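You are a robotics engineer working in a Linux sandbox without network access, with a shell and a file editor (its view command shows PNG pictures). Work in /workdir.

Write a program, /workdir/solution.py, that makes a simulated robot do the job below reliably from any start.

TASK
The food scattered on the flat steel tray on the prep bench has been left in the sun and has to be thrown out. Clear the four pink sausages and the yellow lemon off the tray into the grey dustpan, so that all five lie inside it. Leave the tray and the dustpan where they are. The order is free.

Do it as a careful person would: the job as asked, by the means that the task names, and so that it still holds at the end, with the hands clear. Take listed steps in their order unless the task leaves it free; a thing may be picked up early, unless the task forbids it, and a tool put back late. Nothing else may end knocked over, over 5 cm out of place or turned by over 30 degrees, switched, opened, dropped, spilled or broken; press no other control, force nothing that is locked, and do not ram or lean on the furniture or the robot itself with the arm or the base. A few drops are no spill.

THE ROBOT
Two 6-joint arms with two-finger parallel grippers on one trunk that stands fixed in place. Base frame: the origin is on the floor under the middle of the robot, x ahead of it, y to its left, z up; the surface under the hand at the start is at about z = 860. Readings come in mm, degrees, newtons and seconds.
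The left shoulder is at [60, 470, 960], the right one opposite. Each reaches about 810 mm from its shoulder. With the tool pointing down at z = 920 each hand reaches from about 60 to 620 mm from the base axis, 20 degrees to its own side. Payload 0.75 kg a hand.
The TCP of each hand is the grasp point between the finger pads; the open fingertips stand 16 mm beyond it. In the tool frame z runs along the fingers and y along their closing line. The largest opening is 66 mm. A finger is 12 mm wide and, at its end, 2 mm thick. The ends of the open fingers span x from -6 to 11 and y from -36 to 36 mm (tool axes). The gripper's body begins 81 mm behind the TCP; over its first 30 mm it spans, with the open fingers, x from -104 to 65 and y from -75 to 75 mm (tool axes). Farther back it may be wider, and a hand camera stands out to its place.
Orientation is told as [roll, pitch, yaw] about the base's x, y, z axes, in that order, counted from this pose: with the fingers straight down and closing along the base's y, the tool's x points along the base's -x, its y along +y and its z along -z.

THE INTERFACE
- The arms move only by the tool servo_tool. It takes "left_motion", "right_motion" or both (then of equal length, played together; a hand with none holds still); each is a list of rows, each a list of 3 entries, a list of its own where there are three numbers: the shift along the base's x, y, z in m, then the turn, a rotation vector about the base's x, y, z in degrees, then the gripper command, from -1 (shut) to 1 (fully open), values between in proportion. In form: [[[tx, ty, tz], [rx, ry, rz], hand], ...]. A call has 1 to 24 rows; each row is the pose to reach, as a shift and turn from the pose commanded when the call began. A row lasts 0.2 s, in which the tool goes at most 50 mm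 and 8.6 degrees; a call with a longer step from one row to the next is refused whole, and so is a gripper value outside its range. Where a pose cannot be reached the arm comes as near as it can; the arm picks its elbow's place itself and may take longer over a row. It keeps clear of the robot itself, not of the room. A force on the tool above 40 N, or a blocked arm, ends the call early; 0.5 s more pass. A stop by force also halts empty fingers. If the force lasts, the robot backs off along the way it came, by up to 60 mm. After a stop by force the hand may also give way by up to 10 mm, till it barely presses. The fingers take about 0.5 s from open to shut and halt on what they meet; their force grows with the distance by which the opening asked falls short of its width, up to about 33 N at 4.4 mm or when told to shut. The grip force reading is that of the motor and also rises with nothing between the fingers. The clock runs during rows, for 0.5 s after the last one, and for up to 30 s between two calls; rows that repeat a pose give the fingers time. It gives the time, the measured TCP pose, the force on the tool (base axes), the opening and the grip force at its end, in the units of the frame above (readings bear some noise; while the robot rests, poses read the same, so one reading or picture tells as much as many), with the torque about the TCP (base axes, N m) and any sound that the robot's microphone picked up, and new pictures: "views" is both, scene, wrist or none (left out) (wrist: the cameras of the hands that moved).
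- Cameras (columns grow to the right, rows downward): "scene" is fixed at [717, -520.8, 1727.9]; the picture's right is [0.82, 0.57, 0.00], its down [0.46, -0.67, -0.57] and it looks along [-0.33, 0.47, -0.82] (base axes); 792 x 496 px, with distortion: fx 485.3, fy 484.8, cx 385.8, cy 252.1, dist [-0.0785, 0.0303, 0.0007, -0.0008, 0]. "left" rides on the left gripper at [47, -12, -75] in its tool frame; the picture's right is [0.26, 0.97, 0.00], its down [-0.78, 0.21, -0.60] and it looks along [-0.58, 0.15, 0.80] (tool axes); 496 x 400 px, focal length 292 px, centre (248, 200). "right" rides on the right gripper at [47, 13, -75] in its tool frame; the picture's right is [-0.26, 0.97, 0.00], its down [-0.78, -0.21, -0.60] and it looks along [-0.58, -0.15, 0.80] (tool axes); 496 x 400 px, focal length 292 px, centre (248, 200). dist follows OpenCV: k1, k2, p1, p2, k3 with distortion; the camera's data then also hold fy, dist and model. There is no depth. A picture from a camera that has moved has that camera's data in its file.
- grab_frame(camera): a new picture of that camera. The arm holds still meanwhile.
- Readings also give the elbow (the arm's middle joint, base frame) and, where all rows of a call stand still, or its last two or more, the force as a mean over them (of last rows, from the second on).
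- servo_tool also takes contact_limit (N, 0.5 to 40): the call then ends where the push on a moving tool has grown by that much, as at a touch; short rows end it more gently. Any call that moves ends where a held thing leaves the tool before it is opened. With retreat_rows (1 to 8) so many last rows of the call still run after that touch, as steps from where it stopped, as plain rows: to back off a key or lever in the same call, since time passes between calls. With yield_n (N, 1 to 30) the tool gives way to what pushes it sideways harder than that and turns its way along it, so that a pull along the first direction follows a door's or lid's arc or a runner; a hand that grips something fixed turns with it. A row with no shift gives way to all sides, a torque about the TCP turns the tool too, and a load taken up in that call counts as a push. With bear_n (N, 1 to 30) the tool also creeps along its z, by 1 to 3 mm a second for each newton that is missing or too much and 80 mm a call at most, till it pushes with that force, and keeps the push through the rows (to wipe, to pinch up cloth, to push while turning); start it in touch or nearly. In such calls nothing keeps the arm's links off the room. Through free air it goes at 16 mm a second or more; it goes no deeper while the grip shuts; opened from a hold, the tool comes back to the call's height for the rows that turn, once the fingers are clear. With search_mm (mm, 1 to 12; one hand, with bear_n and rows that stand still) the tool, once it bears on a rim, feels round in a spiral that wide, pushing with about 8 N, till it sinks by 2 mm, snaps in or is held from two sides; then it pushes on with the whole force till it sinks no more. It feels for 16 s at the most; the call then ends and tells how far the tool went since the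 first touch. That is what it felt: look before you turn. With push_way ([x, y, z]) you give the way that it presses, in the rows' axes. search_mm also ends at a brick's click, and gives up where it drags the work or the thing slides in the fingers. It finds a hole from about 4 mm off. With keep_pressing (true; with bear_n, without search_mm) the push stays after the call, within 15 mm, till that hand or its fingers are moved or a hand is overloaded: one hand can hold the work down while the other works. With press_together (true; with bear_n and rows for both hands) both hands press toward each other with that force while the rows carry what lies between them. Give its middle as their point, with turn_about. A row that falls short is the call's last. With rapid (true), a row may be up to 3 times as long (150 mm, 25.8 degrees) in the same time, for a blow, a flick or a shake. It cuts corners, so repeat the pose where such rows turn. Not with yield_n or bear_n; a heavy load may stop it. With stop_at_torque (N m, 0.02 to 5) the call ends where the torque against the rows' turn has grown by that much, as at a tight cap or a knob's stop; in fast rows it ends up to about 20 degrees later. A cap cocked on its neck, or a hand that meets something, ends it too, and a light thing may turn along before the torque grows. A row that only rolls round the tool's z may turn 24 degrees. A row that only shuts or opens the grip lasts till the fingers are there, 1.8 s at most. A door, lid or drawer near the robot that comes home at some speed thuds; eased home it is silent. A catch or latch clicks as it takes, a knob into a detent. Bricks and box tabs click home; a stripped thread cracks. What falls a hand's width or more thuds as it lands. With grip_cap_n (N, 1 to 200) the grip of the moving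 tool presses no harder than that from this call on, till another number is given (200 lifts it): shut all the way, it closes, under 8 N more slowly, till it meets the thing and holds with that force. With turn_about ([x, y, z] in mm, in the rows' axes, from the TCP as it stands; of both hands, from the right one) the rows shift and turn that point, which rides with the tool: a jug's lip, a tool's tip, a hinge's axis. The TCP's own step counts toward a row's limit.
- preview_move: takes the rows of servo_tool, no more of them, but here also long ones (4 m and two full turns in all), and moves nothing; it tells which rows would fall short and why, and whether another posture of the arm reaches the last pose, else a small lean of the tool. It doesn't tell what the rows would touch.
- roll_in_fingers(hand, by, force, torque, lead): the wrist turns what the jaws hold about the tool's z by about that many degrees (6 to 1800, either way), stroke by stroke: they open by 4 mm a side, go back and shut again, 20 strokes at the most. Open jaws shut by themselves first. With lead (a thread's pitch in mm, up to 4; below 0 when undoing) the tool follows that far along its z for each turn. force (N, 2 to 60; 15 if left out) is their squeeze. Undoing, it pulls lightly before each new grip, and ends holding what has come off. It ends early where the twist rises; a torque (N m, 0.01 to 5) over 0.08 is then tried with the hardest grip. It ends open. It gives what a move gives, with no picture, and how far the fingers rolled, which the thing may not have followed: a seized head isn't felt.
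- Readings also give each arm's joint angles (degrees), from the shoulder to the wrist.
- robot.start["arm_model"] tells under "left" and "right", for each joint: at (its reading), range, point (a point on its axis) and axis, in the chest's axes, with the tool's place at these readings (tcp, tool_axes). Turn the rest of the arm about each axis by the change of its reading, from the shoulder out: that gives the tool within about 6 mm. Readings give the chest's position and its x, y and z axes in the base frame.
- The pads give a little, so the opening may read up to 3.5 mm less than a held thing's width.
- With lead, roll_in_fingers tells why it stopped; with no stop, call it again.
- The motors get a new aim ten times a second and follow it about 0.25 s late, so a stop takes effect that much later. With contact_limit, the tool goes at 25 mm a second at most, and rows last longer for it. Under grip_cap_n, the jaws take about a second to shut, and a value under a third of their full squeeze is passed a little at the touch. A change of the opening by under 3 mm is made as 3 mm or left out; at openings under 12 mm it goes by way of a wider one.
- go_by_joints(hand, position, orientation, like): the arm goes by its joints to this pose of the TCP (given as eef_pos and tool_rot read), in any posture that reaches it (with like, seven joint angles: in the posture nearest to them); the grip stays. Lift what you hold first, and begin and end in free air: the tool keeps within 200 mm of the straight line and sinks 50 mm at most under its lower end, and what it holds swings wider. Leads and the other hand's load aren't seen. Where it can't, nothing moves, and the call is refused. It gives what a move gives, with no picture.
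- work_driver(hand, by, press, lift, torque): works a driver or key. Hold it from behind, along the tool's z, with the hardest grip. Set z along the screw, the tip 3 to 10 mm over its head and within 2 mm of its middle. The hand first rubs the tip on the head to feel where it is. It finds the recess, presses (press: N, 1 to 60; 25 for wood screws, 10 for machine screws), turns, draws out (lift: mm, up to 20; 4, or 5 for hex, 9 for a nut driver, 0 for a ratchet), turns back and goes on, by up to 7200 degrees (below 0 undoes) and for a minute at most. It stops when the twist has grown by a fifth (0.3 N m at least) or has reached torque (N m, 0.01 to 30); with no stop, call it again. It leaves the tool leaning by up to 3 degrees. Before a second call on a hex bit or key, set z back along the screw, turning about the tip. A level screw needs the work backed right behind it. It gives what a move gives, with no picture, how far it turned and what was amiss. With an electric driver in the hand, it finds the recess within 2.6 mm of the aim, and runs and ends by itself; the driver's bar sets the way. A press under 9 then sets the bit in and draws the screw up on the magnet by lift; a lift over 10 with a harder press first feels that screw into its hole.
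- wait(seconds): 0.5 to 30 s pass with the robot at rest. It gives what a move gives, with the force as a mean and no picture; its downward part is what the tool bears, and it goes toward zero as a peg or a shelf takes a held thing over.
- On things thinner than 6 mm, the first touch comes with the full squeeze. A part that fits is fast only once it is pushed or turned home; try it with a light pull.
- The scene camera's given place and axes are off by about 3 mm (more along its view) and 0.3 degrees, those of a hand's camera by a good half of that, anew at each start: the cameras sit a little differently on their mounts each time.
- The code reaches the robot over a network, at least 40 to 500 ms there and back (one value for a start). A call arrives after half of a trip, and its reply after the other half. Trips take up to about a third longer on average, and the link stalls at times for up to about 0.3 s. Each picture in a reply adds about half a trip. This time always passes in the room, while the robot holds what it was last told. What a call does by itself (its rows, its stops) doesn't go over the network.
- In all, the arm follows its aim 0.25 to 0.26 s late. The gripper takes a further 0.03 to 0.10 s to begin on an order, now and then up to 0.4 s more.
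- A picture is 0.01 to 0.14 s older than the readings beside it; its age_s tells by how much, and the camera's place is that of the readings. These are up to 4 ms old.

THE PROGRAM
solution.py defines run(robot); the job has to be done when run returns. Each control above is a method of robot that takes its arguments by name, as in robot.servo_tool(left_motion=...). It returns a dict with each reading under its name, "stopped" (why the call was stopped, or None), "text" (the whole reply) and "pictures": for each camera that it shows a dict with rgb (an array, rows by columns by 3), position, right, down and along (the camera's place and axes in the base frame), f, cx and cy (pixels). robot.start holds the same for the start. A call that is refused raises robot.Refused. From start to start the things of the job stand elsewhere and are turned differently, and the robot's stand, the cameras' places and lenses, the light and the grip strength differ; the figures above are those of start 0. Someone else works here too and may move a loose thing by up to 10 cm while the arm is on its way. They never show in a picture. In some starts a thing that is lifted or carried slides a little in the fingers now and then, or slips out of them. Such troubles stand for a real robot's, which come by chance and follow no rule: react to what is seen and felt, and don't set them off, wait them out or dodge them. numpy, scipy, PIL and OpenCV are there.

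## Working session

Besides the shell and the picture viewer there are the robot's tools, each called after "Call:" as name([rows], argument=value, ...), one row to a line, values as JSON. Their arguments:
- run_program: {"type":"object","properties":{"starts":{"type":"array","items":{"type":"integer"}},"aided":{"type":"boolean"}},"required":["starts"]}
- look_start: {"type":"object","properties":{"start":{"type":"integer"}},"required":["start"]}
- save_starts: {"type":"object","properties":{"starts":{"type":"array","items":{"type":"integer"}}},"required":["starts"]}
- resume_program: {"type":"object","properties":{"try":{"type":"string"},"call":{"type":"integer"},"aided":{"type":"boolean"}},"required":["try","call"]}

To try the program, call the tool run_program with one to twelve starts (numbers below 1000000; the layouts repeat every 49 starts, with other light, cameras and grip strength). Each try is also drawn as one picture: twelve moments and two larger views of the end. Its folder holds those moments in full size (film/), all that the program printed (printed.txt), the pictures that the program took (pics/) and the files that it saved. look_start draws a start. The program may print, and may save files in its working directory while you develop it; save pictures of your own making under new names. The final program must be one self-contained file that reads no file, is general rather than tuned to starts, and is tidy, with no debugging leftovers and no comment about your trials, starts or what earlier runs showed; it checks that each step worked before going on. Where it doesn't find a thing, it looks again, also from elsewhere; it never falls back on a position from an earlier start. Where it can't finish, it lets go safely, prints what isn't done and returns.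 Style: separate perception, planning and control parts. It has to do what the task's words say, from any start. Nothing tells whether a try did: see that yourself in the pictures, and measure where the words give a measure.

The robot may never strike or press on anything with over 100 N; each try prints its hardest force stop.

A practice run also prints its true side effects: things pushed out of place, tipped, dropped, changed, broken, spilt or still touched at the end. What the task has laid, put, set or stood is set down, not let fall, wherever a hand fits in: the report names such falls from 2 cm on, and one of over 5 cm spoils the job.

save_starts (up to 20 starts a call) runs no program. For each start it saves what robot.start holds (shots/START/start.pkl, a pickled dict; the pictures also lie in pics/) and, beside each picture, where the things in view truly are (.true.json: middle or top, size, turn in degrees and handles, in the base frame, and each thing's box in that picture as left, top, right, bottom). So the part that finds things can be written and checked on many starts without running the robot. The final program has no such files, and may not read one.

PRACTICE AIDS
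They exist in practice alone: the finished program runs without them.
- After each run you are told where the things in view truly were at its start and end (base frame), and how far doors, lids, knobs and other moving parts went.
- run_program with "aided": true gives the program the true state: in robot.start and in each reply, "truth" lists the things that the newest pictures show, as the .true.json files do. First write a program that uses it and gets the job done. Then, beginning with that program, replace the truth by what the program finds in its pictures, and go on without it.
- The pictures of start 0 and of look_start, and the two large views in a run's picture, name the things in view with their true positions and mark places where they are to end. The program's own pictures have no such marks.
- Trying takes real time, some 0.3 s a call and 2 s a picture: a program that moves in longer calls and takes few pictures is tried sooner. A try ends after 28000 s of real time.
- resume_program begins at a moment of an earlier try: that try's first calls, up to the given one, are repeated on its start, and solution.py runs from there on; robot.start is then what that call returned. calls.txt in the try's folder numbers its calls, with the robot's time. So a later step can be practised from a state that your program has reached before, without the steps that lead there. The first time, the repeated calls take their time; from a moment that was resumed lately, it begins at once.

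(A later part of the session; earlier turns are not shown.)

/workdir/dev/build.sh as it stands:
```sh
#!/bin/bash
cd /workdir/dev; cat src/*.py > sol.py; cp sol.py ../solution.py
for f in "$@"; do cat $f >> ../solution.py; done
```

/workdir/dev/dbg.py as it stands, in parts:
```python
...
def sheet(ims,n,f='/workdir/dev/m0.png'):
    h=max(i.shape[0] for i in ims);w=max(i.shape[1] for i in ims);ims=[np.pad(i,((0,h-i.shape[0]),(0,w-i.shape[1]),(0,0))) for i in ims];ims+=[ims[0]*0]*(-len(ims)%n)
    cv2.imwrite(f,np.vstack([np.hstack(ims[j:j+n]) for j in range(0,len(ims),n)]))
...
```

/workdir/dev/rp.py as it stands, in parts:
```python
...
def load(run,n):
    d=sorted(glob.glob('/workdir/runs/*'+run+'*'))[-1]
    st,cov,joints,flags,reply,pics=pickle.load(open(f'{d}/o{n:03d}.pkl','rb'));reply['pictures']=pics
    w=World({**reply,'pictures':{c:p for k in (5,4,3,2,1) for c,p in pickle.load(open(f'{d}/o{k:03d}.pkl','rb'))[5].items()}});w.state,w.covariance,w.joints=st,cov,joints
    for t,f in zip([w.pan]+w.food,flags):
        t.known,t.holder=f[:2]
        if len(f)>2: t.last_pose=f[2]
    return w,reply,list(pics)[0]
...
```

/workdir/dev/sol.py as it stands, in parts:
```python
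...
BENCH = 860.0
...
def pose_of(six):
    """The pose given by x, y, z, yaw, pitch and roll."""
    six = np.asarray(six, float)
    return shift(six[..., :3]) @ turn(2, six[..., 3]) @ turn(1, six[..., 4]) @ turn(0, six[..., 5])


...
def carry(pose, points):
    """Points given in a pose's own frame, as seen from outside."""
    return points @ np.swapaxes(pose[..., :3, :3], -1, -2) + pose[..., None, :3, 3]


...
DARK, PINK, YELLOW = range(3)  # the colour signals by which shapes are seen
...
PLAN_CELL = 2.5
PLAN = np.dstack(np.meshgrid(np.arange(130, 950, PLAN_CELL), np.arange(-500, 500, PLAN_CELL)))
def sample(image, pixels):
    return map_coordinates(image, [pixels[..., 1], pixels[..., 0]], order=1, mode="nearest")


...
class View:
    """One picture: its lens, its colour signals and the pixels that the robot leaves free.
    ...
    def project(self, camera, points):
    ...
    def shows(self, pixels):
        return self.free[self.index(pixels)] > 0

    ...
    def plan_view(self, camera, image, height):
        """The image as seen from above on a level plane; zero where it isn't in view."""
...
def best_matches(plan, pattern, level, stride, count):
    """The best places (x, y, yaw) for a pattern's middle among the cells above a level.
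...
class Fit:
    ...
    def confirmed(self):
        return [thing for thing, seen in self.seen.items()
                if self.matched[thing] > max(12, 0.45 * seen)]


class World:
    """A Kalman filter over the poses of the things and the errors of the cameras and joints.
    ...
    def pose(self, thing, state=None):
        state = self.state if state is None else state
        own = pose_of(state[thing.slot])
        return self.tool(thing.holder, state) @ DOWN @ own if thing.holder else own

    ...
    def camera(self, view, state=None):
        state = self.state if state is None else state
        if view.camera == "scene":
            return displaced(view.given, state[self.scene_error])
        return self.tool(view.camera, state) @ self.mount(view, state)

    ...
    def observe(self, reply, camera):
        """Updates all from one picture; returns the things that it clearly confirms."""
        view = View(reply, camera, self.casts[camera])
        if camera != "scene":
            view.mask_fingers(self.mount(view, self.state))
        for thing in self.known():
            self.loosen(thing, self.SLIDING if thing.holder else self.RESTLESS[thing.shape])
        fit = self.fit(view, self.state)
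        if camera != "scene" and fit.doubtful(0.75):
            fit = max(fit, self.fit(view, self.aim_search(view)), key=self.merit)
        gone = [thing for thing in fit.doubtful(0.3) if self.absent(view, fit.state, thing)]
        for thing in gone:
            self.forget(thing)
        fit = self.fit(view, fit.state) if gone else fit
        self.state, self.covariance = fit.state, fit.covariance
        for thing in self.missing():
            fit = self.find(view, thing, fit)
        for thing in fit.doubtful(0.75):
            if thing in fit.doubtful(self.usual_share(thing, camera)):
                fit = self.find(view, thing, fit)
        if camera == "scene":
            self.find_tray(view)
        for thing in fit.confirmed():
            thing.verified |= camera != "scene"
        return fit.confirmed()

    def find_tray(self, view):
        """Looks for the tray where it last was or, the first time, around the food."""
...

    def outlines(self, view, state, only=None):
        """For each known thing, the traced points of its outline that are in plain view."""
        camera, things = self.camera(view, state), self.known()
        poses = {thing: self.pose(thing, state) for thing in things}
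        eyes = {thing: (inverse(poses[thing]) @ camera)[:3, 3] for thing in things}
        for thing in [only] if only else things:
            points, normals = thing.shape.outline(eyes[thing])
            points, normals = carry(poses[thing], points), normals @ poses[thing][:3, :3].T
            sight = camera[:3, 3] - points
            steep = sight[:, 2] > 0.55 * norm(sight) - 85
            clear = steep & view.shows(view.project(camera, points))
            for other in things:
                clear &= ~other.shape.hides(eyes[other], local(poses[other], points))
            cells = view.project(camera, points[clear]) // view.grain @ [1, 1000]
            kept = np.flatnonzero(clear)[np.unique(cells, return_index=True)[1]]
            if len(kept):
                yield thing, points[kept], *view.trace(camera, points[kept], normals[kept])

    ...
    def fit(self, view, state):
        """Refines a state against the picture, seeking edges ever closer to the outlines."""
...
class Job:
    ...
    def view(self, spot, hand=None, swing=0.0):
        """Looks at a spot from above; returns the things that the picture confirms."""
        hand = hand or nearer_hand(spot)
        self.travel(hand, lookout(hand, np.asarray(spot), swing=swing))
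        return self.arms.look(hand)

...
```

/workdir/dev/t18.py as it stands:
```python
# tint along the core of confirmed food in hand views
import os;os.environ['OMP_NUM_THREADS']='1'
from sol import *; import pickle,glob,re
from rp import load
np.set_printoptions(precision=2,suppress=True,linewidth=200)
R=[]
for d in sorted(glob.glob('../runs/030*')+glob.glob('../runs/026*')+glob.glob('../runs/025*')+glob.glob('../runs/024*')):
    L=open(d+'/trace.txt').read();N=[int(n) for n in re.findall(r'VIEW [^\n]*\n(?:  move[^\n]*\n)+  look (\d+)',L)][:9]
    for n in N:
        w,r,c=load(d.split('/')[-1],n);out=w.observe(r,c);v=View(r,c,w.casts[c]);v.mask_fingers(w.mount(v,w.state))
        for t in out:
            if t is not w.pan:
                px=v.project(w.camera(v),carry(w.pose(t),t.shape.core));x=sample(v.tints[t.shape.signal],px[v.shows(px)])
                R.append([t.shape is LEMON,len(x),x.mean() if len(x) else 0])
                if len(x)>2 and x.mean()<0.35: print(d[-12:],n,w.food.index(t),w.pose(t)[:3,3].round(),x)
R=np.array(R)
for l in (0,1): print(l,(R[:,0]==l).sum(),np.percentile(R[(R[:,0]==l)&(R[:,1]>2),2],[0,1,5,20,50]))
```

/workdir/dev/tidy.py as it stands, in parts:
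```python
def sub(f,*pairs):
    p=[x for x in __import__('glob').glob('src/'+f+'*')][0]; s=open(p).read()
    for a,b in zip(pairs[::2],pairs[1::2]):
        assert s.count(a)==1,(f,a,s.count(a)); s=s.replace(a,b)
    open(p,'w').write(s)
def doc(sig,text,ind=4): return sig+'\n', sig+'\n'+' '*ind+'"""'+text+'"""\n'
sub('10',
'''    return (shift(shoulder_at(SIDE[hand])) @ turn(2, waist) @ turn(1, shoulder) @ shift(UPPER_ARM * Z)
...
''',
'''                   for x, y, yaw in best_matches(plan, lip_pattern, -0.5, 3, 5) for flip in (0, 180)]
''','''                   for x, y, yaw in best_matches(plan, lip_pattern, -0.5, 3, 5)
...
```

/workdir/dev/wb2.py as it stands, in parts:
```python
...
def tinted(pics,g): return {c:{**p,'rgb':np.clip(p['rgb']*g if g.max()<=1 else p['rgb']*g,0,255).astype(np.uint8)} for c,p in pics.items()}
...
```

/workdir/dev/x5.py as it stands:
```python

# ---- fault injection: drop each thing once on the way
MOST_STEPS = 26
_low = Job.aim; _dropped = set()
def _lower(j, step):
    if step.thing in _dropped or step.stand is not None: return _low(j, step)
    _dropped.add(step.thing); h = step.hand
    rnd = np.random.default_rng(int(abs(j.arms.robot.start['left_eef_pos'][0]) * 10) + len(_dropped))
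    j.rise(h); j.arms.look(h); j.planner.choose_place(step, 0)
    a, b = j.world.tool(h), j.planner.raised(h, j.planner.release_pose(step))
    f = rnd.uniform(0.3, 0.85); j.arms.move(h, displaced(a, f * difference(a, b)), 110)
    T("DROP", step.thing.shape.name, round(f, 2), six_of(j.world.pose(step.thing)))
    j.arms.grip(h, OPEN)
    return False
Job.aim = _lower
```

View /workdir/dev/m0.png

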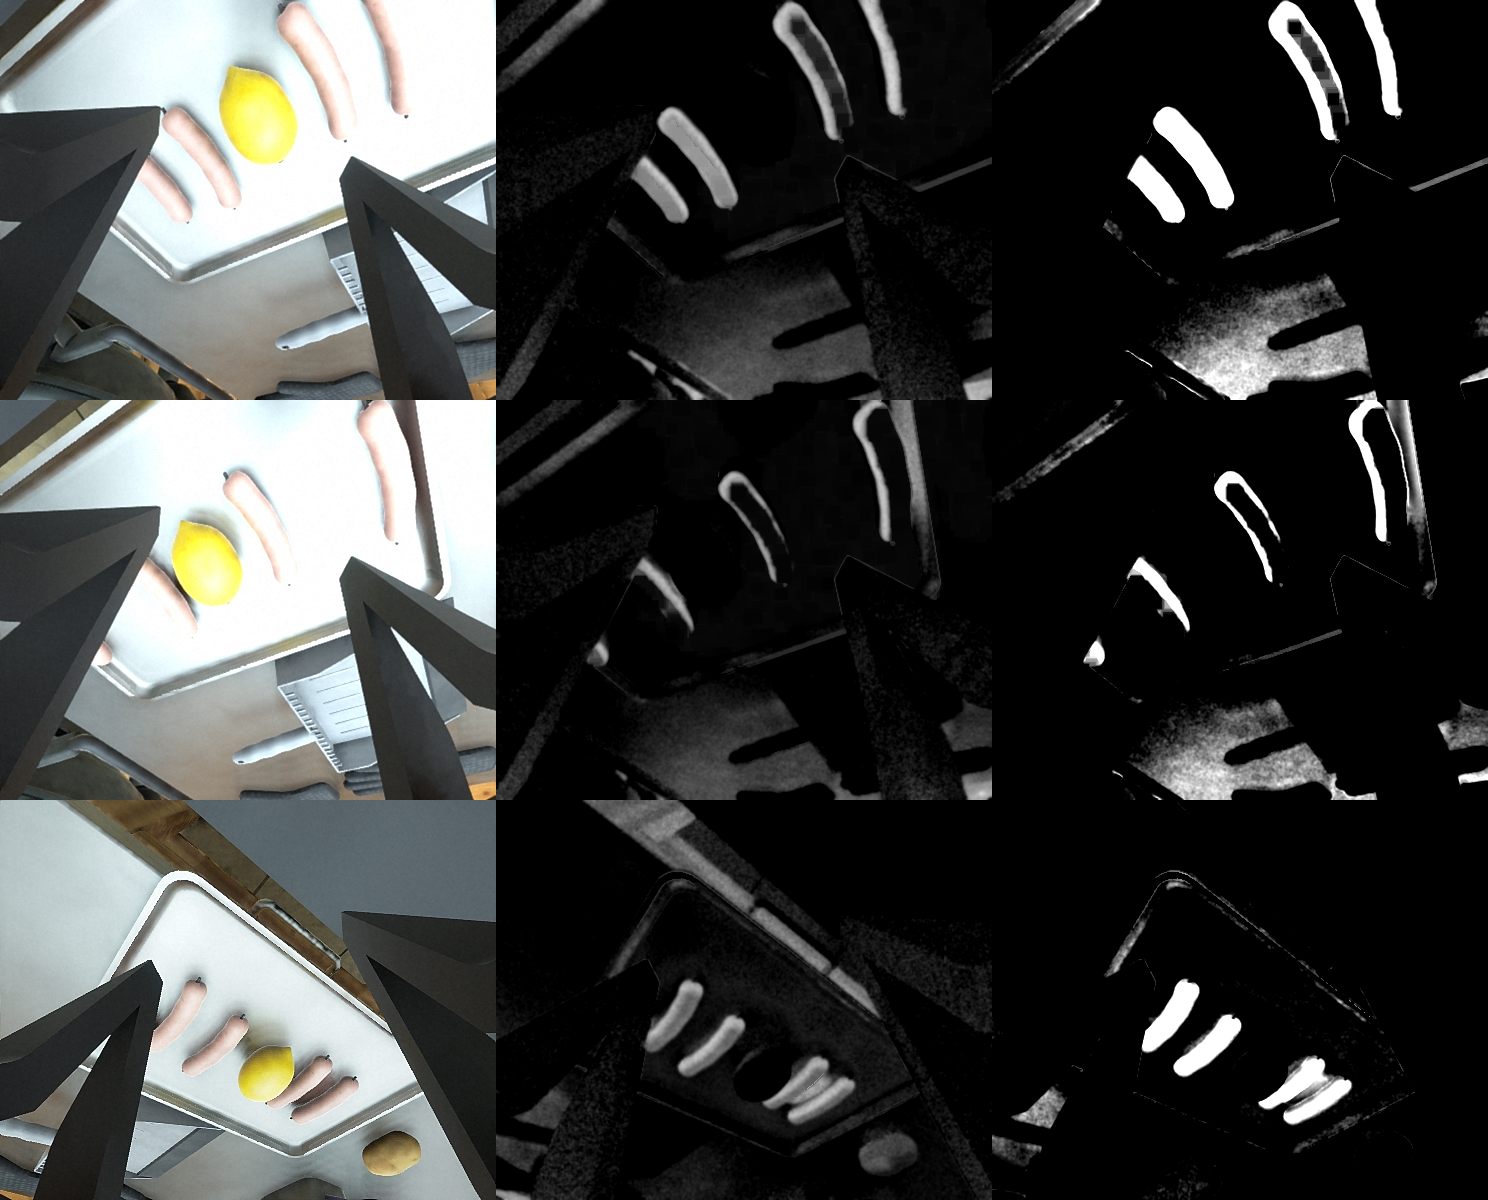

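```bash
cd /workdir/dev; sed -i 's|carry(w.pose(t),t.shape.core))|carry(w.pose(t),t.shape.mesh[...,:3].reshape(-1,3)))|; s|if len(x)>2 and x.mean()<0.35: print(d\[-12:\],n,w.food.index(t),w.pose(t)\[:3,3\].round(),x)|if x.mean()<0.35: print(d[-12:],n,w.food.index(t),w.pose(t)[:3,3].round(),x.mean().round(2))|' t18.py; python3 t18.py
cat > t21.py <<'EOF'
from sol import *; from util import load; from dbg import sheet
ims=[]
for k in (6,23,120):
    s,T=load(k);w=World(s);v=View(s,'scene',w.casts['scene']);x=[x for x in T if x['name']=='dustpan'][0]
    dark=np.clip(v.signals[DARK]-np.median(v.signals[DARK]),-2,2);plan=v.plan_view(v.given,dark,BENCH+3)
    im=cv2.cvtColor(np.clip(128-plan*64,0,255).astype(np.uint8),cv2.COLOR_GRAY2BGR)
    for m in best_matches(plan,lip_pattern,-0.5,3,5):
        a=(carry(pose_of([m[0],m[1],0,m[2],0,0]),np.array([[0,-120,0],[0,120,0]]))[:,:2]-PLAN[0,0])/PLAN_CELL;cv2.line(im,*[tuple(map(int,p)) for p in a],(0,0,255),1)
    ims.append(im)
sheet(ims,3)
EOF
python3 t21.py
```

```text
s/030_start3 5 2 [203. -68. 873.] 0.04
0 424 [0.04 0.52 0.7  0.83 0.91]
1 73 [0.71 0.72 0.75 0.84 0.89]
```

View /workdir/dev/m0.png

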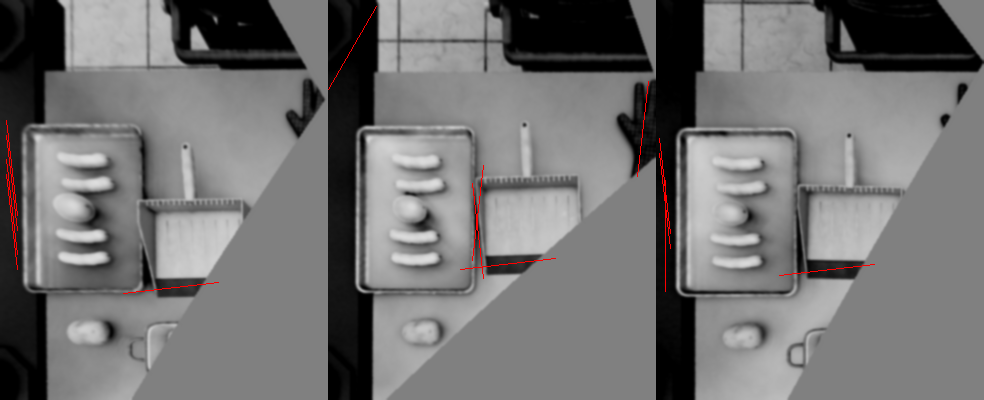

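```bash
cd /workdir/dev; python3 - <<'EOF'
exec(open('tidy.py').read().split("sub('10'")[0])
sub('30',
'''        for thing in fit.confirmed():
            thing.verified |= camera != "scene"
        return fit.confirmed()
''','''        else:
            for thing in fit.confirmed():
                thing.verified = thing.verified or thing is self.pan or self.tinted(view, thing)
        return fit.confirmed()
''',
'''    def outlines(self, view, state, only=None):
''','''    def tinted(self, view, thing):
        """Whether a thing's own tint shows on its body."""
        surface = carry(self.pose(thing), thing.shape.mesh[..., :3].reshape(-1, 3))
        pixels = view.project(self.camera(view), surface)
        tints = sample(view.tints[thing.shape.signal], pixels[view.shows(pixels)])
        return tints.sum() > 0.2 * len(tints)

    def outlines(self, view, state, only=None):
''',
'best_matches(plan, lip_pattern, -0.5, 3, 5)','best_matches(plan, lip_pattern, -0.5, 3, 7)')
EOF
./build.sh trace.py x5.py; awk 'length > 100 {print FILENAME":"FNR": "$0}' src/*.py; sed -n '/def observe/,/def usual_share/p' src/30*
```

```text
    def observe(self, reply, camera):
        """Updates all from one picture; returns the things that it clearly confirms."""
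        view = View(reply, camera, self.casts[camera])
        if camera != "scene":
            view.mask_fingers(self.mount(view, self.state))
        for thing in self.known():
            self.loosen(thing, self.SLIDING if thing.holder else self.RESTLESS[thing.shape])
        fit = self.fit(view, self.state)
        if camera != "scene" and fit.doubtful(0.75):
            fit = max(fit, self.fit(view, self.aim_search(view)), key=self.merit)
        gone = [thing for thing in fit.doubtful(0.3) if self.absent(view, fit.state, thing)]
        for thing in gone:
            self.forget(thing)
        fit = self.fit(view, fit.state) if gone else fit
        self.state, self.covariance = fit.state, fit.covariance
        for thing in self.missing():
            fit = self.find(view, thing, fit)
        for thing in fit.doubtful(0.75):
            if thing in fit.doubtful(self.usual_share(thing, camera)):
                fit = self.find(view, thing, fit)
        if camera == "scene":
            self.find_tray(view)
        else:
            for thing in fit.confirmed():
                thing.verified = thing.verified or thing is self.pan or self.tinted(view, thing)
        return fit.confirmed()

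    def find_tray(self, view):
        """Looks for the tray where it last was or, the first time, around the food."""
        camera = self.camera(view)
        near = self.tray_pose()[:3, 3] if self.tray_sighting else self.food_middle()
        if near is not None:
            score, pose = best_rim(view, camera, near)
            if score > 0.4:
                self.tray_sighting = view, inverse(camera) @ pose

    def usual_share(self, thing, camera):
```

Call:
run_program(starts=[3,156,149,199], aided=true)

```text
start 3: the program ran to its end; ended at 453 s after 228 calls; force stops 0; side effects: none; picture: runs/031_start3/film.png
truly, at the start (base frame, mm): lemon middle [340.0, 35.0, 892.0], turned 0.0 degrees; dustpan middle [640.0, -69.0, 892.0], turned 89.0 degrees; sausage middle [350.0, -90.0, 876.0], turned 2.0 degrees; sausage middle [360.0, -30.0, 876.0], turned -2.0 degrees; sausage middle [345.0, 95.0, 876.0], turned 2.0 degrees; sausage middle [350.0, 150.0, 876.0], turned 0.0 degrees; steel tray middle [350.0, 30.0, 870.0], turned -90.0 degrees; potato middle [370.0, 330.0, 886.0], turned 0.0 degrees
truly, at the end (base frame, mm): lemon middle [570.0, -62.0, 892.0], turned 148.0 degrees; dustpan middle [640.0, -69.0, 892.0], turned 89.0 degrees; sausage middle [661.0, -35.0, 877.0], turned 44.0 degrees; sausage middle [583.0, -11.0, 878.0], turned -24.0 degrees; sausage middle [584.0, 47.0, 877.0], turned -13.0 degrees; sausage middle [608.0, 14.0, 876.0], turned -12.0 degrees; potato middle [370.0, 330.0, 886.0], turned 0.0 degrees; steel tray middle [350.0, 30.0, 870.0], turned -90.0 degrees; berry bowl middle [570.0, 535.0, 894.0], turned -90.0 degrees; small enamel baking dish middle [625.0, 375.0, 890.0], turned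 0.0 degrees; serving spoon middle [330.0, 750.0, 871.0], turned -90.0 degrees
truly, parts that move: right bench drawer slides from 0 (shut) to 360 (open) mm: 0 at the start, 0 to 0 on the way, 0 at the end; middle bench drawer slides from 0 (shut) to 360 (open) mm: 0 at the start, 0 to 0 on the way, 0 at the end; igniter button slides from 0 (shut) to 6 (open) mm: -0 at the start, -0 to -0 on the way, -0 at the end; dial turns from 0 (shut) to 355 (open) degrees: 0 at the start, 0 to 0 on the way, 0 at the end
The four sausages and the lemon lie in the dustpan.

start 156: the program ran to its end; ended at 480 s after 298 calls; force stops 0; side effects: none; picture: runs/031_start156/film.png
truly, at the start (base frame, mm): lemon middle [340.0, 35.0, 892.0], turned 0.0 degrees; dustpan middle [665.0, 40.0, 892.0], turned 79.0 degrees; sausage middle [350.0, -90.0, 876.0], turned 2.0 degrees; sausage middle [360.0, -30.0, 876.0], turned -2.0 degrees; sausage middle [345.0, 95.0, 876.0], turned 2.0 degrees; sausage middle [350.0, 150.0, 876.0], turned 0.0 degrees; potato middle [370.0, 330.0, 886.0], turned 0.0 degrees; steel tray middle [350.0, 30.0, 870.0], turned -90.0 degrees; small enamel baking dish middle [625.0, 375.0, 890.0], turned 0.0 degrees
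truly, at the end (base frame, mm): lemon middle [592.0, 72.0, 892.0], turned -49.0 degrees; dustpan middle [665.0, 41.0, 892.0], turned 79.0 degrees; sausage middle [724.0, 133.0, 879.0], turned -11.0 degrees; sausage middle [656.0, 96.0, 876.0], turned -29.0 degrees; sausage middle [690.0, 22.0, 876.0], turned -11.0 degrees; sausage middle [632.0, 145.0, 877.0], turned -32.0 degrees; potato middle [370.0, 330.0, 886.0], turned 0.0 degrees; steel tray middle [350.0, 30.0, 870.0], turned -90.0 degrees; berry bowl middle [570.0, 535.0, 894.0], turned -90.0 degrees; small enamel baking dish middle [625.0, 375.0, 890.0], turned 0.0 degrees
truly, parts that move: dial turns from 0 (shut) to 355 (open) degrees: 0 at the start, 0 to 0 on the way, 0 at the end; middle bench drawer slides from 0 (shut) to 360 (open) mm: 0 at the start, 0 to 0 on the way, 0 at the end
The four sausages and the lemon lie in the dustpan.

start 149: the program ran to its end; ended at 519 s after 274 calls; force stops 0; side effects: none; picture: runs/031_start149/film.png
truly, at the start (base frame, mm): lemon middle [340.0, -65.0, 892.0], turned 0.0 degrees; dustpan middle [676.0, -24.0, 892.0], turned -94.0 degrees; sausage middle [350.0, -190.0, 876.0], turned 2.0 degrees; sausage middle [360.0, -130.0, 876.0], turned -2.0 degrees; sausage middle [345.0, -5.0, 876.0], turned 2.0 degrees; sausage middle [350.0, 50.0, 876.0], turned 0.0 degrees; steel tray middle [350.0, -70.0, 870.0], turned -90.0 degrees; potato middle [370.0, 230.0, 886.0], turned 0.0 degrees
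truly, at the end (base frame, mm): lemon middle [642.0, -83.0, 907.0], turned 7.0 degrees; dustpan middle [676.0, -24.0, 892.0], turned -94.0 degrees; sausage middle [616.0, -61.0, 876.0], turned 11.0 degrees; sausage middle [725.0, -67.0, 878.0], turned 25.0 degrees; sausage middle [622.0, -18.0, 876.0], turned 6.0 degrees; sausage middle [616.0, -122.0, 877.0], turned 16.0 degrees; potato middle [370.0, 230.0, 886.0], turned 0.0 degrees; steel tray middle [347.0, -70.0, 870.0], turned -91.0 degrees
truly, parts that move: igniter button slides from 0 (shut) to 6 (open) mm: -0 at the start, -0 to -0 on the way, -0 at the end; dial turns from 0 (shut) to 355 (open) degrees: 0 at the start, 0 to 0 on the way, 0 at the end
The four sausages and the lemon lie in the dustpan.

start 199: the program ran to its end; ended at 530 s after 296 calls; force stops 0; side effects: none; picture: runs/031_start199/film.png
truly, at the start (base frame, mm): lemon middle [340.0, 35.0, 892.0], turned 0.0 degrees; dustpan middle [640.0, -69.0, 892.0], turned 89.0 degrees; sausage middle [350.0, -90.0, 876.0], turned 2.0 degrees; sausage middle [360.0, -30.0, 876.0], turned -2.0 degrees; sausage middle [345.0, 95.0, 876.0], turned 2.0 degrees; sausage middle [350.0, 150.0, 876.0], turned 0.0 degrees; steel tray middle [350.0, 30.0, 870.0], turned -90.0 degrees; potato middle [370.0, 330.0, 886.0], turned 0.0 degrees
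truly, at the end (base frame, mm): lemon middle [571.0, 16.0, 892.0], turned 30.0 degrees; dustpan middle [640.0, -69.0, 892.0], turned 89.0 degrees; sausage middle [578.0, -75.0, 876.0], turned 23.0 degrees; sausage middle [589.0, -27.0, 876.0], turned 4.0 degrees; sausage middle [694.0, 29.0, 877.0], turned -23.0 degrees; sausage middle [668.0, -6.0, 878.0], turned -22.0 degrees; potato middle [370.0, 330.0, 886.0], turned 0.0 degrees; steel tray middle [350.0, 30.0, 870.0], turned -90.0 degrees; igniter button middle [500.0, -550.0, 812.0], slid to -0.0 (shut 0.0, open 6.0)
truly, parts that move: igniter button slides from 0 (shut) to 6 (open) mm: -0 at the start, -0 to -0 on the way, -0 at the end; dial turns from 0 (shut) to 355 (open) degrees: 0 at the start, 0 to 0 on the way, 0 at the end
The four sausages and the lemon lie in the dustpan.
```

```bash
cd /workdir/dev; rm -rf src_v6; cp -r src src_v6; ./build.sh; cd ..; wc -l solution.py; md5sum solution.py; grep -nE "open\(|pickle|truth|imwrite|print\(|^import|^from" solution.py; grep -nE "#" solution.py | grep -v "====\|----"
```

```text
1710 solution.py
5f4444698d6bcfa96a82dd693d7b3b93  solution.py
6:from collections import Counter, namedtuple
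7:from functools import partial
8:from itertools import product
10:import cv2
11:import numpy as np
12:from scipy.ndimage import map_coordinates
13:from scipy.spatial.transform import Rotation
1706:            print("The robot refused a call:", refusal)
1708:        print("The four sausages and the lemon lie in the dustpan.")
1710:        print("Not done:", job.shortfall())
150:DARK, PINK, YELLOW = range(3)  # the colour signals by which shapes are seen
300:# Where the axis of a held thing lies in the tool frame.
303:# One finger in the tool frame, with y counted outward from its pad.
327:# The grid on the bench onto which pictures are unwarped for a search.
576:    # Standard deviations of a pose's six numbers: at first, and what looks and handling add.
925:REACH = 578.0  # from shoulder to wrist, with the elbow still a little bent
926:CLEAR_HEIGHT = BENCH + 76.0  # above the food and the dustpan's handle
930:# A move is ten numbers. The grip: how far behind the middle, the tool's pitch, and its roll about
931:# the thing. The place in the dustpan: x, y, height above rest, heading, tilt and roll. Last, the
932:# side of the hand.
940:# A flip, 0 or 180, tells which end of a thing points away from the hand.
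1319:BEARING_FORCE = 11.0  # N
1429:DRAWN_BACK = 380.0  # the x to which a hand retreats when it hides the dustpan
1431:GRIP_FORCE = 12.0  # N
```

Call:
run_program(starts=[30,31,32,33,34,35,36,37,38,39])

```text
start 30: the program ran to its end; ended at 233 s after 172 calls; force stops 0; side effects: none; picture: runs/032_start30/film.png
truly, at the start (base frame, mm): lemon middle [340.0, -15.0, 892.0], turned 0.0 degrees; dustpan middle [688.0, -40.0, 892.0], turned -88.0 degrees; sausage middle [350.0, -140.0, 876.0], turned 2.0 degrees; sausage middle [360.0, -80.0, 876.0], turned -2.0 degrees; sausage middle [345.0, 45.0, 876.0], turned 2.0 degrees; sausage middle [350.0, 100.0, 876.0], turned 0.0 degrees; steel tray middle [350.0, -20.0, 870.0], turned -90.0 degrees; potato middle [370.0, 280.0, 886.0], turned 0.0 degrees
truly, at the end (base frame, mm): lemon middle [621.0, -142.0, 892.0], turned 9.0 degrees; dustpan middle [688.0, -41.0, 892.0], turned -88.0 degrees; sausage middle [720.0, -102.0, 876.0], turned -1.0 degrees; sausage middle [727.0, -144.0, 877.0], turned 1.0 degrees; sausage middle [674.0, -72.0, 876.0], turned 18.0 degrees; sausage middle [634.0, -36.0, 876.0], turned 8.0 degrees; potato middle [370.0, 280.0, 886.0], turned 0.0 degrees; steel tray middle [350.0, -20.0, 870.0], turned -90.0 degrees; serving spoon middle [330.0, 700.0, 871.0], turned -90.0 degrees; berry bowl middle [570.0, 485.0, 894.0], turned -90.0 degrees; small enamel baking dish middle [625.0, 325.0, 890.0], turned 0.0 degrees
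truly, parts that move: dial turns from 0 (shut) to 355 (open) degrees: 0 at the start, 0 to 0 on the way, 0 at the end
The four sausages and the lemon lie in the dustpan.

start 31: the program ran to its end; ended at 231 s after 176 calls; force stops 0; side effects: none; picture: runs/032_start31/film.png
truly, at the start (base frame, mm): lemon middle [340.0, -65.0, 892.0], turned 0.0 degrees; dustpan middle [659.0, -144.0, 892.0], turned 95.0 degrees; sausage middle [350.0, -190.0, 876.0], turned 2.0 degrees; sausage middle [360.0, -130.0, 876.0], turned -2.0 degrees; sausage middle [345.0, -5.0, 876.0], turned 2.0 degrees; sausage middle [350.0, 50.0, 876.0], turned 0.0 degrees; steel tray middle [350.0, -70.0, 870.0], turned -90.0 degrees; potato middle [370.0, 230.0, 886.0], turned 0.0 degrees
truly, at the end (base frame, mm): lemon middle [587.0, -102.0, 892.0], turned -5.0 degrees; dustpan middle [659.0, -144.0, 892.0], turned 95.0 degrees; sausage middle [692.0, -124.0, 876.0], turned -5.0 degrees; sausage middle [604.0, -155.0, 876.0], turned 174.0 degrees; sausage middle [684.0, -31.0, 877.0], turned 2.0 degrees; sausage middle [618.0, -60.0, 876.0], turned -21.0 degrees; potato middle [370.0, 230.0, 886.0], turned 0.0 degrees; steel tray middle [350.0, -70.0, 870.0], turned -90.0 degrees
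truly, parts that move: dial turns from 0 (shut) to 355 (open) degrees: 0 at the start, 0 to 0 on the way, 0 at the end
The four sausages and the lemon lie in the dustpan.

start 32: the program ran to its end; ended at 260 s after 213 calls; force stops 0; side effects: none; picture: runs/032_start32/film.png
truly, at the start (base frame, mm): lemon middle [340.0, -65.0, 892.0], turned 0.0 degrees; dustpan middle [686.0, -168.0, 892.0], turned 94.0 degrees; sausage middle [350.0, -190.0, 876.0], turned 2.0 degrees; sausage middle [360.0, -130.0, 876.0], turned -2.0 degrees; sausage middle [345.0, -5.0, 876.0], turned 2.0 degrees; sausage middle [350.0, 50.0, 876.0], turned 0.0 degrees; potato middle [370.0, 230.0, 886.0], turned 0.0 degrees; steel tray middle [350.0, -70.0, 870.0], turned -90.0 degrees
truly, at the end (base frame, mm): lemon middle [617.0, -127.0, 892.0], turned 3.0 degrees; dustpan middle [686.0, -168.0, 892.0], turned 94.0 degrees; sausage middle [718.0, -139.0, 877.0], turned 6.0 degrees; sausage middle [635.0, -170.0, 876.0], turned 175.0 degrees; sausage middle [719.0, -94.0, 876.0], turned -2.0 degrees; sausage middle [627.0, -67.0, 877.0], turned 6.0 degrees; potato middle [370.0, 230.0, 886.0], turned 0.0 degrees; serving spoon middle [330.0, 650.0, 871.0], turned -90.0 degrees; steel tray middle [350.0, -70.0, 870.0], turned -90.0 degrees; berry bowl middle [570.0, 435.0, 894.0], turned -90.0 degrees; small enamel baking dish middle [625.0, 275.0, 890.0], turned 0.0 degrees
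truly, parts that move: dial turns from 0 (shut) to 355 (open) degrees: 0 at the start, 0 to 0 on the way, 0 at the end
The four sausages and the lemon lie in the dustpan.

start 33: the program ran to its end; ended at 271 s after 169 calls; force stops 0; side effects: none; picture: runs/032_start33/film.png
truly, at the start (base frame, mm): lemon middle [340.0, -15.0, 892.0], turned 0.0 degrees; dustpan middle [667.0, -38.0, 892.0], turned -99.0 degrees; sausage middle [350.0, -140.0, 876.0], turned 2.0 degrees; sausage middle [360.0, -80.0, 876.0], turned -2.0 degrees; sausage middle [345.0, 45.0, 876.0], turned 2.0 degrees; sausage middle [350.0, 100.0, 876.0], turned 0.0 degrees; steel tray middle [350.0, -20.0, 870.0], turned -90.0 degrees; potato middle [370.0, 280.0, 886.0], turned 0.0 degrees
truly, at the end (base frame, mm): lemon middle [596.0, -123.0, 892.0], turned 9.0 degrees; dustpan middle [667.0, -38.0, 892.0], turned -99.0 degrees; sausage middle [610.0, -30.0, 876.0], turned 8.0 degrees; sausage middle [698.0, -131.0, 876.0], turned 14.0 degrees; sausage middle [697.0, -83.0, 876.0], turned 4.0 degrees; sausage middle [605.0, -65.0, 876.0], turned 12.0 degrees; potato middle [370.0, 280.0, 886.0], turned 0.0 degrees; serving spoon middle [330.0, 700.0, 871.0], turned -90.0 degrees; steel tray middle [350.0, -20.0, 870.0], turned -90.0 degrees; berry bowl middle [570.0, 485.0, 894.0], turned -90.0 degrees; small enamel baking dish middle [625.0, 325.0, 890.0], turned 0.0 degrees
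truly, parts that move: dial turns from 0 (shut) to 355 (open) degrees: 0 at the start, 0 to 0 on the way, 0 at the end
The four sausages and the lemon lie in the dustpan.

start 34: the program ran to its end; ended at 226 s after 186 calls; force stops 0; side effects: none; picture: runs/032_start34/film.png
truly, at the start (base frame, mm): lemon middle [340.0, -15.0, 892.0], turned 0.0 degrees; dustpan middle [630.0, -14.0, 892.0], turned -89.0 degrees; sausage middle [350.0, -140.0, 876.0], turned 2.0 degrees; sausage middle [360.0, -80.0, 876.0], turned -2.0 degrees; sausage middle [345.0, 45.0, 876.0], turned 2.0 degrees; sausage middle [350.0, 100.0, 876.0], turned 0.0 degrees; steel tray middle [350.0, -20.0, 870.0], turned -90.0 degrees; potato middle [370.0, 280.0, 886.0], turned 0.0 degrees
truly, at the end (base frame, mm): lemon middle [563.0, -109.0, 892.0], turned 11.0 degrees; dustpan middle [630.0, -15.0, 892.0], turned -89.0 degrees; sausage middle [679.0, -82.0, 876.0], turned 0.0 degrees; sausage middle [671.0, -119.0, 877.0], turned 1.0 degrees; sausage middle [648.0, -47.0, 876.0], turned 2.0 degrees; sausage middle [573.0, -26.0, 876.0], turned 26.0 degrees; potato middle [370.0, 280.0, 886.0], turned 0.0 degrees; steel tray middle [350.0, -20.0, 870.0], turned -90.0 degrees; small enamel baking dish middle [625.0, 325.0, 890.0], turned 0.0 degrees
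The four sausages and the lemon lie in the dustpan.

start 35: the program ran to its end; ended at 216 s after 178 calls; force stops 0; side effects: none; picture: runs/032_start35/film.png
truly, at the start (base frame, mm): lemon middle [340.0, 35.0, 892.0], turned 0.0 degrees; dustpan middle [649.0, -21.0, 892.0], turned 96.0 degrees; sausage middle [350.0, -90.0, 876.0], turned 2.0 degrees; sausage middle [360.0, -30.0, 876.0], turned -2.0 degrees; sausage middle [345.0, 95.0, 876.0], turned 2.0 degrees; sausage middle [350.0, 150.0, 876.0], turned 0.0 degrees; steel tray middle [350.0, 30.0, 870.0], turned -90.0 degrees; potato middle [370.0, 330.0, 886.0], turned 0.0 degrees
truly, at the end (base frame, mm): lemon middle [565.0, 59.0, 893.0], turned -31.0 degrees; dustpan middle [649.0, -20.0, 892.0], turned 96.0 degrees; sausage middle [593.0, -20.0, 876.0], turned -16.0 degrees; sausage middle [643.0, 56.0, 876.0], turned -43.0 degrees; sausage middle [658.0, -7.0, 876.0], turned -26.0 degrees; sausage middle [695.0, 59.0, 876.0], turned -47.0 degrees; potato middle [370.0, 330.0, 886.0], turned 0.0 degrees; steel tray middle [350.0, 30.0, 870.0], turned -90.0 degrees; berry bowl middle [570.0, 535.0, 894.0], turned -90.0 degrees; small enamel baking dish middle [625.0, 375.0, 890.0], turned 0.0 degrees; serving spoon middle [330.0, 750.0, 871.0], turned -90.0 degrees; igniter button middle [500.0, -550.0, 812.0], slid to -0.0 (shut 0.0, open 6.0)
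truly, parts that move: igniter button slides from 0 (shut) to 6 (open) mm: -0 at the start, -0 to -0 on the way, -0 at the end; dial turns from 0 (shut) to 355 (open) degrees: 0 at the start, 0 to 0 on the way, 0 at the end
The four sausages and the lemon lie in the dustpan.

start 36: the program ran to its end; ended at 243 s after 181 calls; force stops 0; side effects: none; picture: runs/032_start36/film.png
truly, at the start (base frame, mm): lemon middle [340.0, 35.0, 892.0], turned 0.0 degrees; dustpan middle [650.0, -13.0, 892.0], turned 90.0 degrees; sausage middle [350.0, -90.0, 876.0], turned 2.0 degrees; sausage middle [360.0, -30.0, 876.0], turned -2.0 degrees; sausage middle [345.0, 95.0, 876.0], turned 2.0 degrees; sausage middle [350.0, 150.0, 876.0], turned 0.0 degrees; steel tray middle [350.0, 30.0, 870.0], turned -90.0 degrees; potato middle [370.0, 330.0, 886.0], turned 0.0 degrees
truly, at the end (base frame, mm): lemon middle [575.0, 72.0, 893.0], turned -39.0 degrees; dustpan middle [650.0, -13.0, 892.0], turned 90.0 degrees; sausage middle [596.0, -9.0, 876.0], turned -15.0 degrees; sausage middle [653.0, 65.0, 876.0], turned -46.0 degrees; sausage middle [663.0, 1.0, 876.0], turned -28.0 degrees; sausage middle [702.0, 66.0, 876.0], turned -48.0 degrees; potato middle [370.0, 330.0, 886.0], turned 0.0 degrees; steel tray middle [350.0, 30.0, 870.0], turned -90.0 degrees; berry bowl middle [570.0, 535.0, 894.0], turned -90.0 degrees; small enamel baking dish middle [625.0, 375.0, 890.0], turned 0.0 degrees
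truly, parts that move: dial turns from 0 (shut) to 355 (open) degrees: 0 at the start, 0 to 0 on the way, 0 at the end
The four sausages and the lemon lie in the dustpan.

start 37: the program ran to its end; ended at 267 s after 193 calls; force stops 0; side effects: none; picture: runs/032_start37/film.png
truly, at the start (base frame, mm): lemon middle [340.0, -65.0, 892.0], turned 0.0 degrees; dustpan middle [659.0, 5.0, 892.0], turned -94.0 degrees; sausage middle [350.0, -190.0, 876.0], turned 2.0 degrees; sausage middle [360.0, -130.0, 876.0], turned -2.0 degrees; sausage middle [345.0, -5.0, 876.0], turned 2.0 degrees; sausage middle [350.0, 50.0, 876.0], turned 0.0 degrees; steel tray middle [350.0, -70.0, 870.0], turned -90.0 degrees; potato middle [370.0, 230.0, 886.0], turned 0.0 degrees
truly, at the end (base frame, mm): lemon middle [584.0, -90.0, 892.0], turned 2.0 degrees; dustpan middle [659.0, 5.0, 892.0], turned -94.0 degrees; sausage middle [645.0, -19.0, 876.0], turned 22.0 degrees; sausage middle [690.0, -90.0, 877.0], turned 9.0 degrees; sausage middle [681.0, -48.0, 876.0], turned -1.0 degrees; sausage middle [597.0, 2.0, 876.0], turned 21.0 degrees; potato middle [370.0, 230.0, 886.0], turned 0.0 degrees; steel tray middle [350.0, -70.0, 870.0], turned -90.0 degrees; small enamel baking dish middle [625.0, 275.0, 890.0], turned 0.0 degrees
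truly, parts that move: dial turns from 0 (shut) to 355 (open) degrees: 0 at the start, 0 to 0 on the way, 0 at the end
The four sausages and the lemon lie in the dustpan.

start 38: the program ran to its end; ended at 293 s after 178 calls; force stops 0; side effects: none; picture: runs/032_start38/film.png
truly, at the start (base frame, mm): lemon middle [340.0, 35.0, 892.0], turned 0.0 degrees; dustpan middle [646.0, -83.0, 892.0], turned 84.0 degrees; sausage middle [350.0, -90.0, 876.0], turned 2.0 degrees; sausage middle [360.0, -30.0, 876.0], turned -2.0 degrees; sausage middle [345.0, 95.0, 876.0], turned 2.0 degrees; sausage middle [350.0, 150.0, 876.0], turned 0.0 degrees; potato middle [370.0, 330.0, 886.0], turned 0.0 degrees; steel tray middle [350.0, 30.0, 870.0], turned -90.0 degrees; small enamel baking dish middle [625.0, 375.0, 890.0], turned 0.0 degrees
truly, at the end (base frame, mm): lemon middle [589.0, -66.0, 892.0], turned 39.0 degrees; dustpan middle [646.0, -83.0, 892.0], turned 84.0 degrees; sausage middle [689.0, -13.0, 876.0], turned 23.0 degrees; sausage middle [667.0, -64.0, 876.0], turned 39.0 degrees; sausage middle [597.0, -9.0, 876.0], turned 14.0 degrees; sausage middle [606.0, 26.0, 877.0], turned 3.0 degrees; potato middle [370.0, 330.0, 886.0], turned 0.0 degrees; steel tray middle [350.0, 30.0, 870.0], turned -90.0 degrees; igniter button middle [500.0, -550.0, 812.0], slid to -0.0 (shut 0.0, open 6.0); berry bowl middle [570.0, 535.0, 894.0], turned -90.0 degrees
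truly, parts that move: middle bench drawer slides from 0 (shut) to 360 (open) mm: 0 at the start, 0 to 0 on the way, 0 at the end; dial turns from 0 (shut) to 355 (open) degrees: 0 at the start, 0 to 0 on the way, 0 at the end; igniter button slides from 0 (shut) to 6 (open) mm: -0 at the start, -0 to -0 on the way, -0 at the end
The four sausages and the lemon lie in the dustpan.

start 39: the program ran to its end; ended at 223 s after 189 calls; force stops 0; side effects: none; picture: runs/032_start39/film.png
truly, at the start (base frame, mm): lemon middle [340.0, 35.0, 892.0], turned 0.0 degrees; dustpan middle [661.0, 59.0, 892.0], turned 77.0 degrees; sausage middle [350.0, -90.0, 876.0], turned 2.0 degrees; sausage middle [360.0, -30.0, 876.0], turned -2.0 degrees; sausage middle [345.0, 95.0, 876.0], turned 2.0 degrees; sausage middle [350.0, 150.0, 876.0], turned 0.0 degrees; potato middle [370.0, 330.0, 886.0], turned 0.0 degrees; steel tray middle [350.0, 30.0, 870.0], turned -90.0 degrees; small enamel baking dish middle [625.0, 375.0, 890.0], turned 0.0 degrees
truly, at the end (base frame, mm): lemon middle [604.0, 138.0, 892.0], turned -20.0 degrees; dustpan middle [661.0, 59.0, 892.0], turned 77.0 degrees; sausage middle [610.0, 62.0, 876.0], turned -17.0 degrees; sausage middle [660.0, 164.0, 877.0], turned -25.0 degrees; sausage middle [686.0, 65.0, 876.0], turned -31.0 degrees; sausage middle [709.0, 100.0, 876.0], turned -38.0 degrees; potato middle [370.0, 330.0, 886.0], turned 0.0 degrees; steel tray middle [350.0, 30.0, 870.0], turned -90.0 degrees; berry bowl middle [570.0, 535.0, 894.0], turned -90.0 degrees; small enamel baking dish middle [625.0, 375.0, 890.0], turned 0.0 degrees
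truly, parts that move: dial turns from 0 (shut) to 355 (open) degrees: 0 at the start, 0 to 0 on the way, 0 at the end
The four sausages and the lemon lie in the dustpan.
```

```bash
cd /workdir; md5sum solution.py; wc -l solution.py; ls runs | tail -20; cat dev/ends.py; ls runs/032_start32
```

```text
5f4444698d6bcfa96a82dd693d7b3b93  solution.py
1710 solution.py
030_start120
030_start162
030_start172
030_start207
030_start215
030_start3
031_start149
031_start156
031_start199
031_start3
032_start30
032_start31
032_start32
032_start33
032_start34
032_start35
032_start36
032_start37
032_start38
032_start39
import sys,glob,cv2,numpy as np
from dbg import sheet
ims=[]
for d in sorted(sum([glob.glob('/workdir/runs/'+a+'*') for a in sys.argv[2:]],[])):
    v=sorted(glob.glob(d+'/v*.jpg')) or sorted(glob.glob(d+'/pics/*.png'))
    f=cv2.imread(d+'/film.png');a=f[600:1000,0:640];b=cv2.imread(v[-1]);b=cv2.resize(b,(int(b.shape[1]*400/b.shape[0]),400))[:,:496]
    im=np.hstack([a,b]);cv2.putText(im,d.split('/')[-1],(5,25),0,0.8,(255,255,0),2);ims.append(cv2.resize(im,None,fx=0.75,fy=0.75,interpolation=cv2.INTER_AREA))
sheet(ims,int(sys.argv[1]))
calls.txt
film
film.png
pics
printed.txt
solution.py
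```

```bash
cd /workdir/dev; python3 ends.py 3 032; ls -la m0.png
```

```text
-rw-r--r-- 1 agent agent 3981517 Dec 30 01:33 m0.png
```

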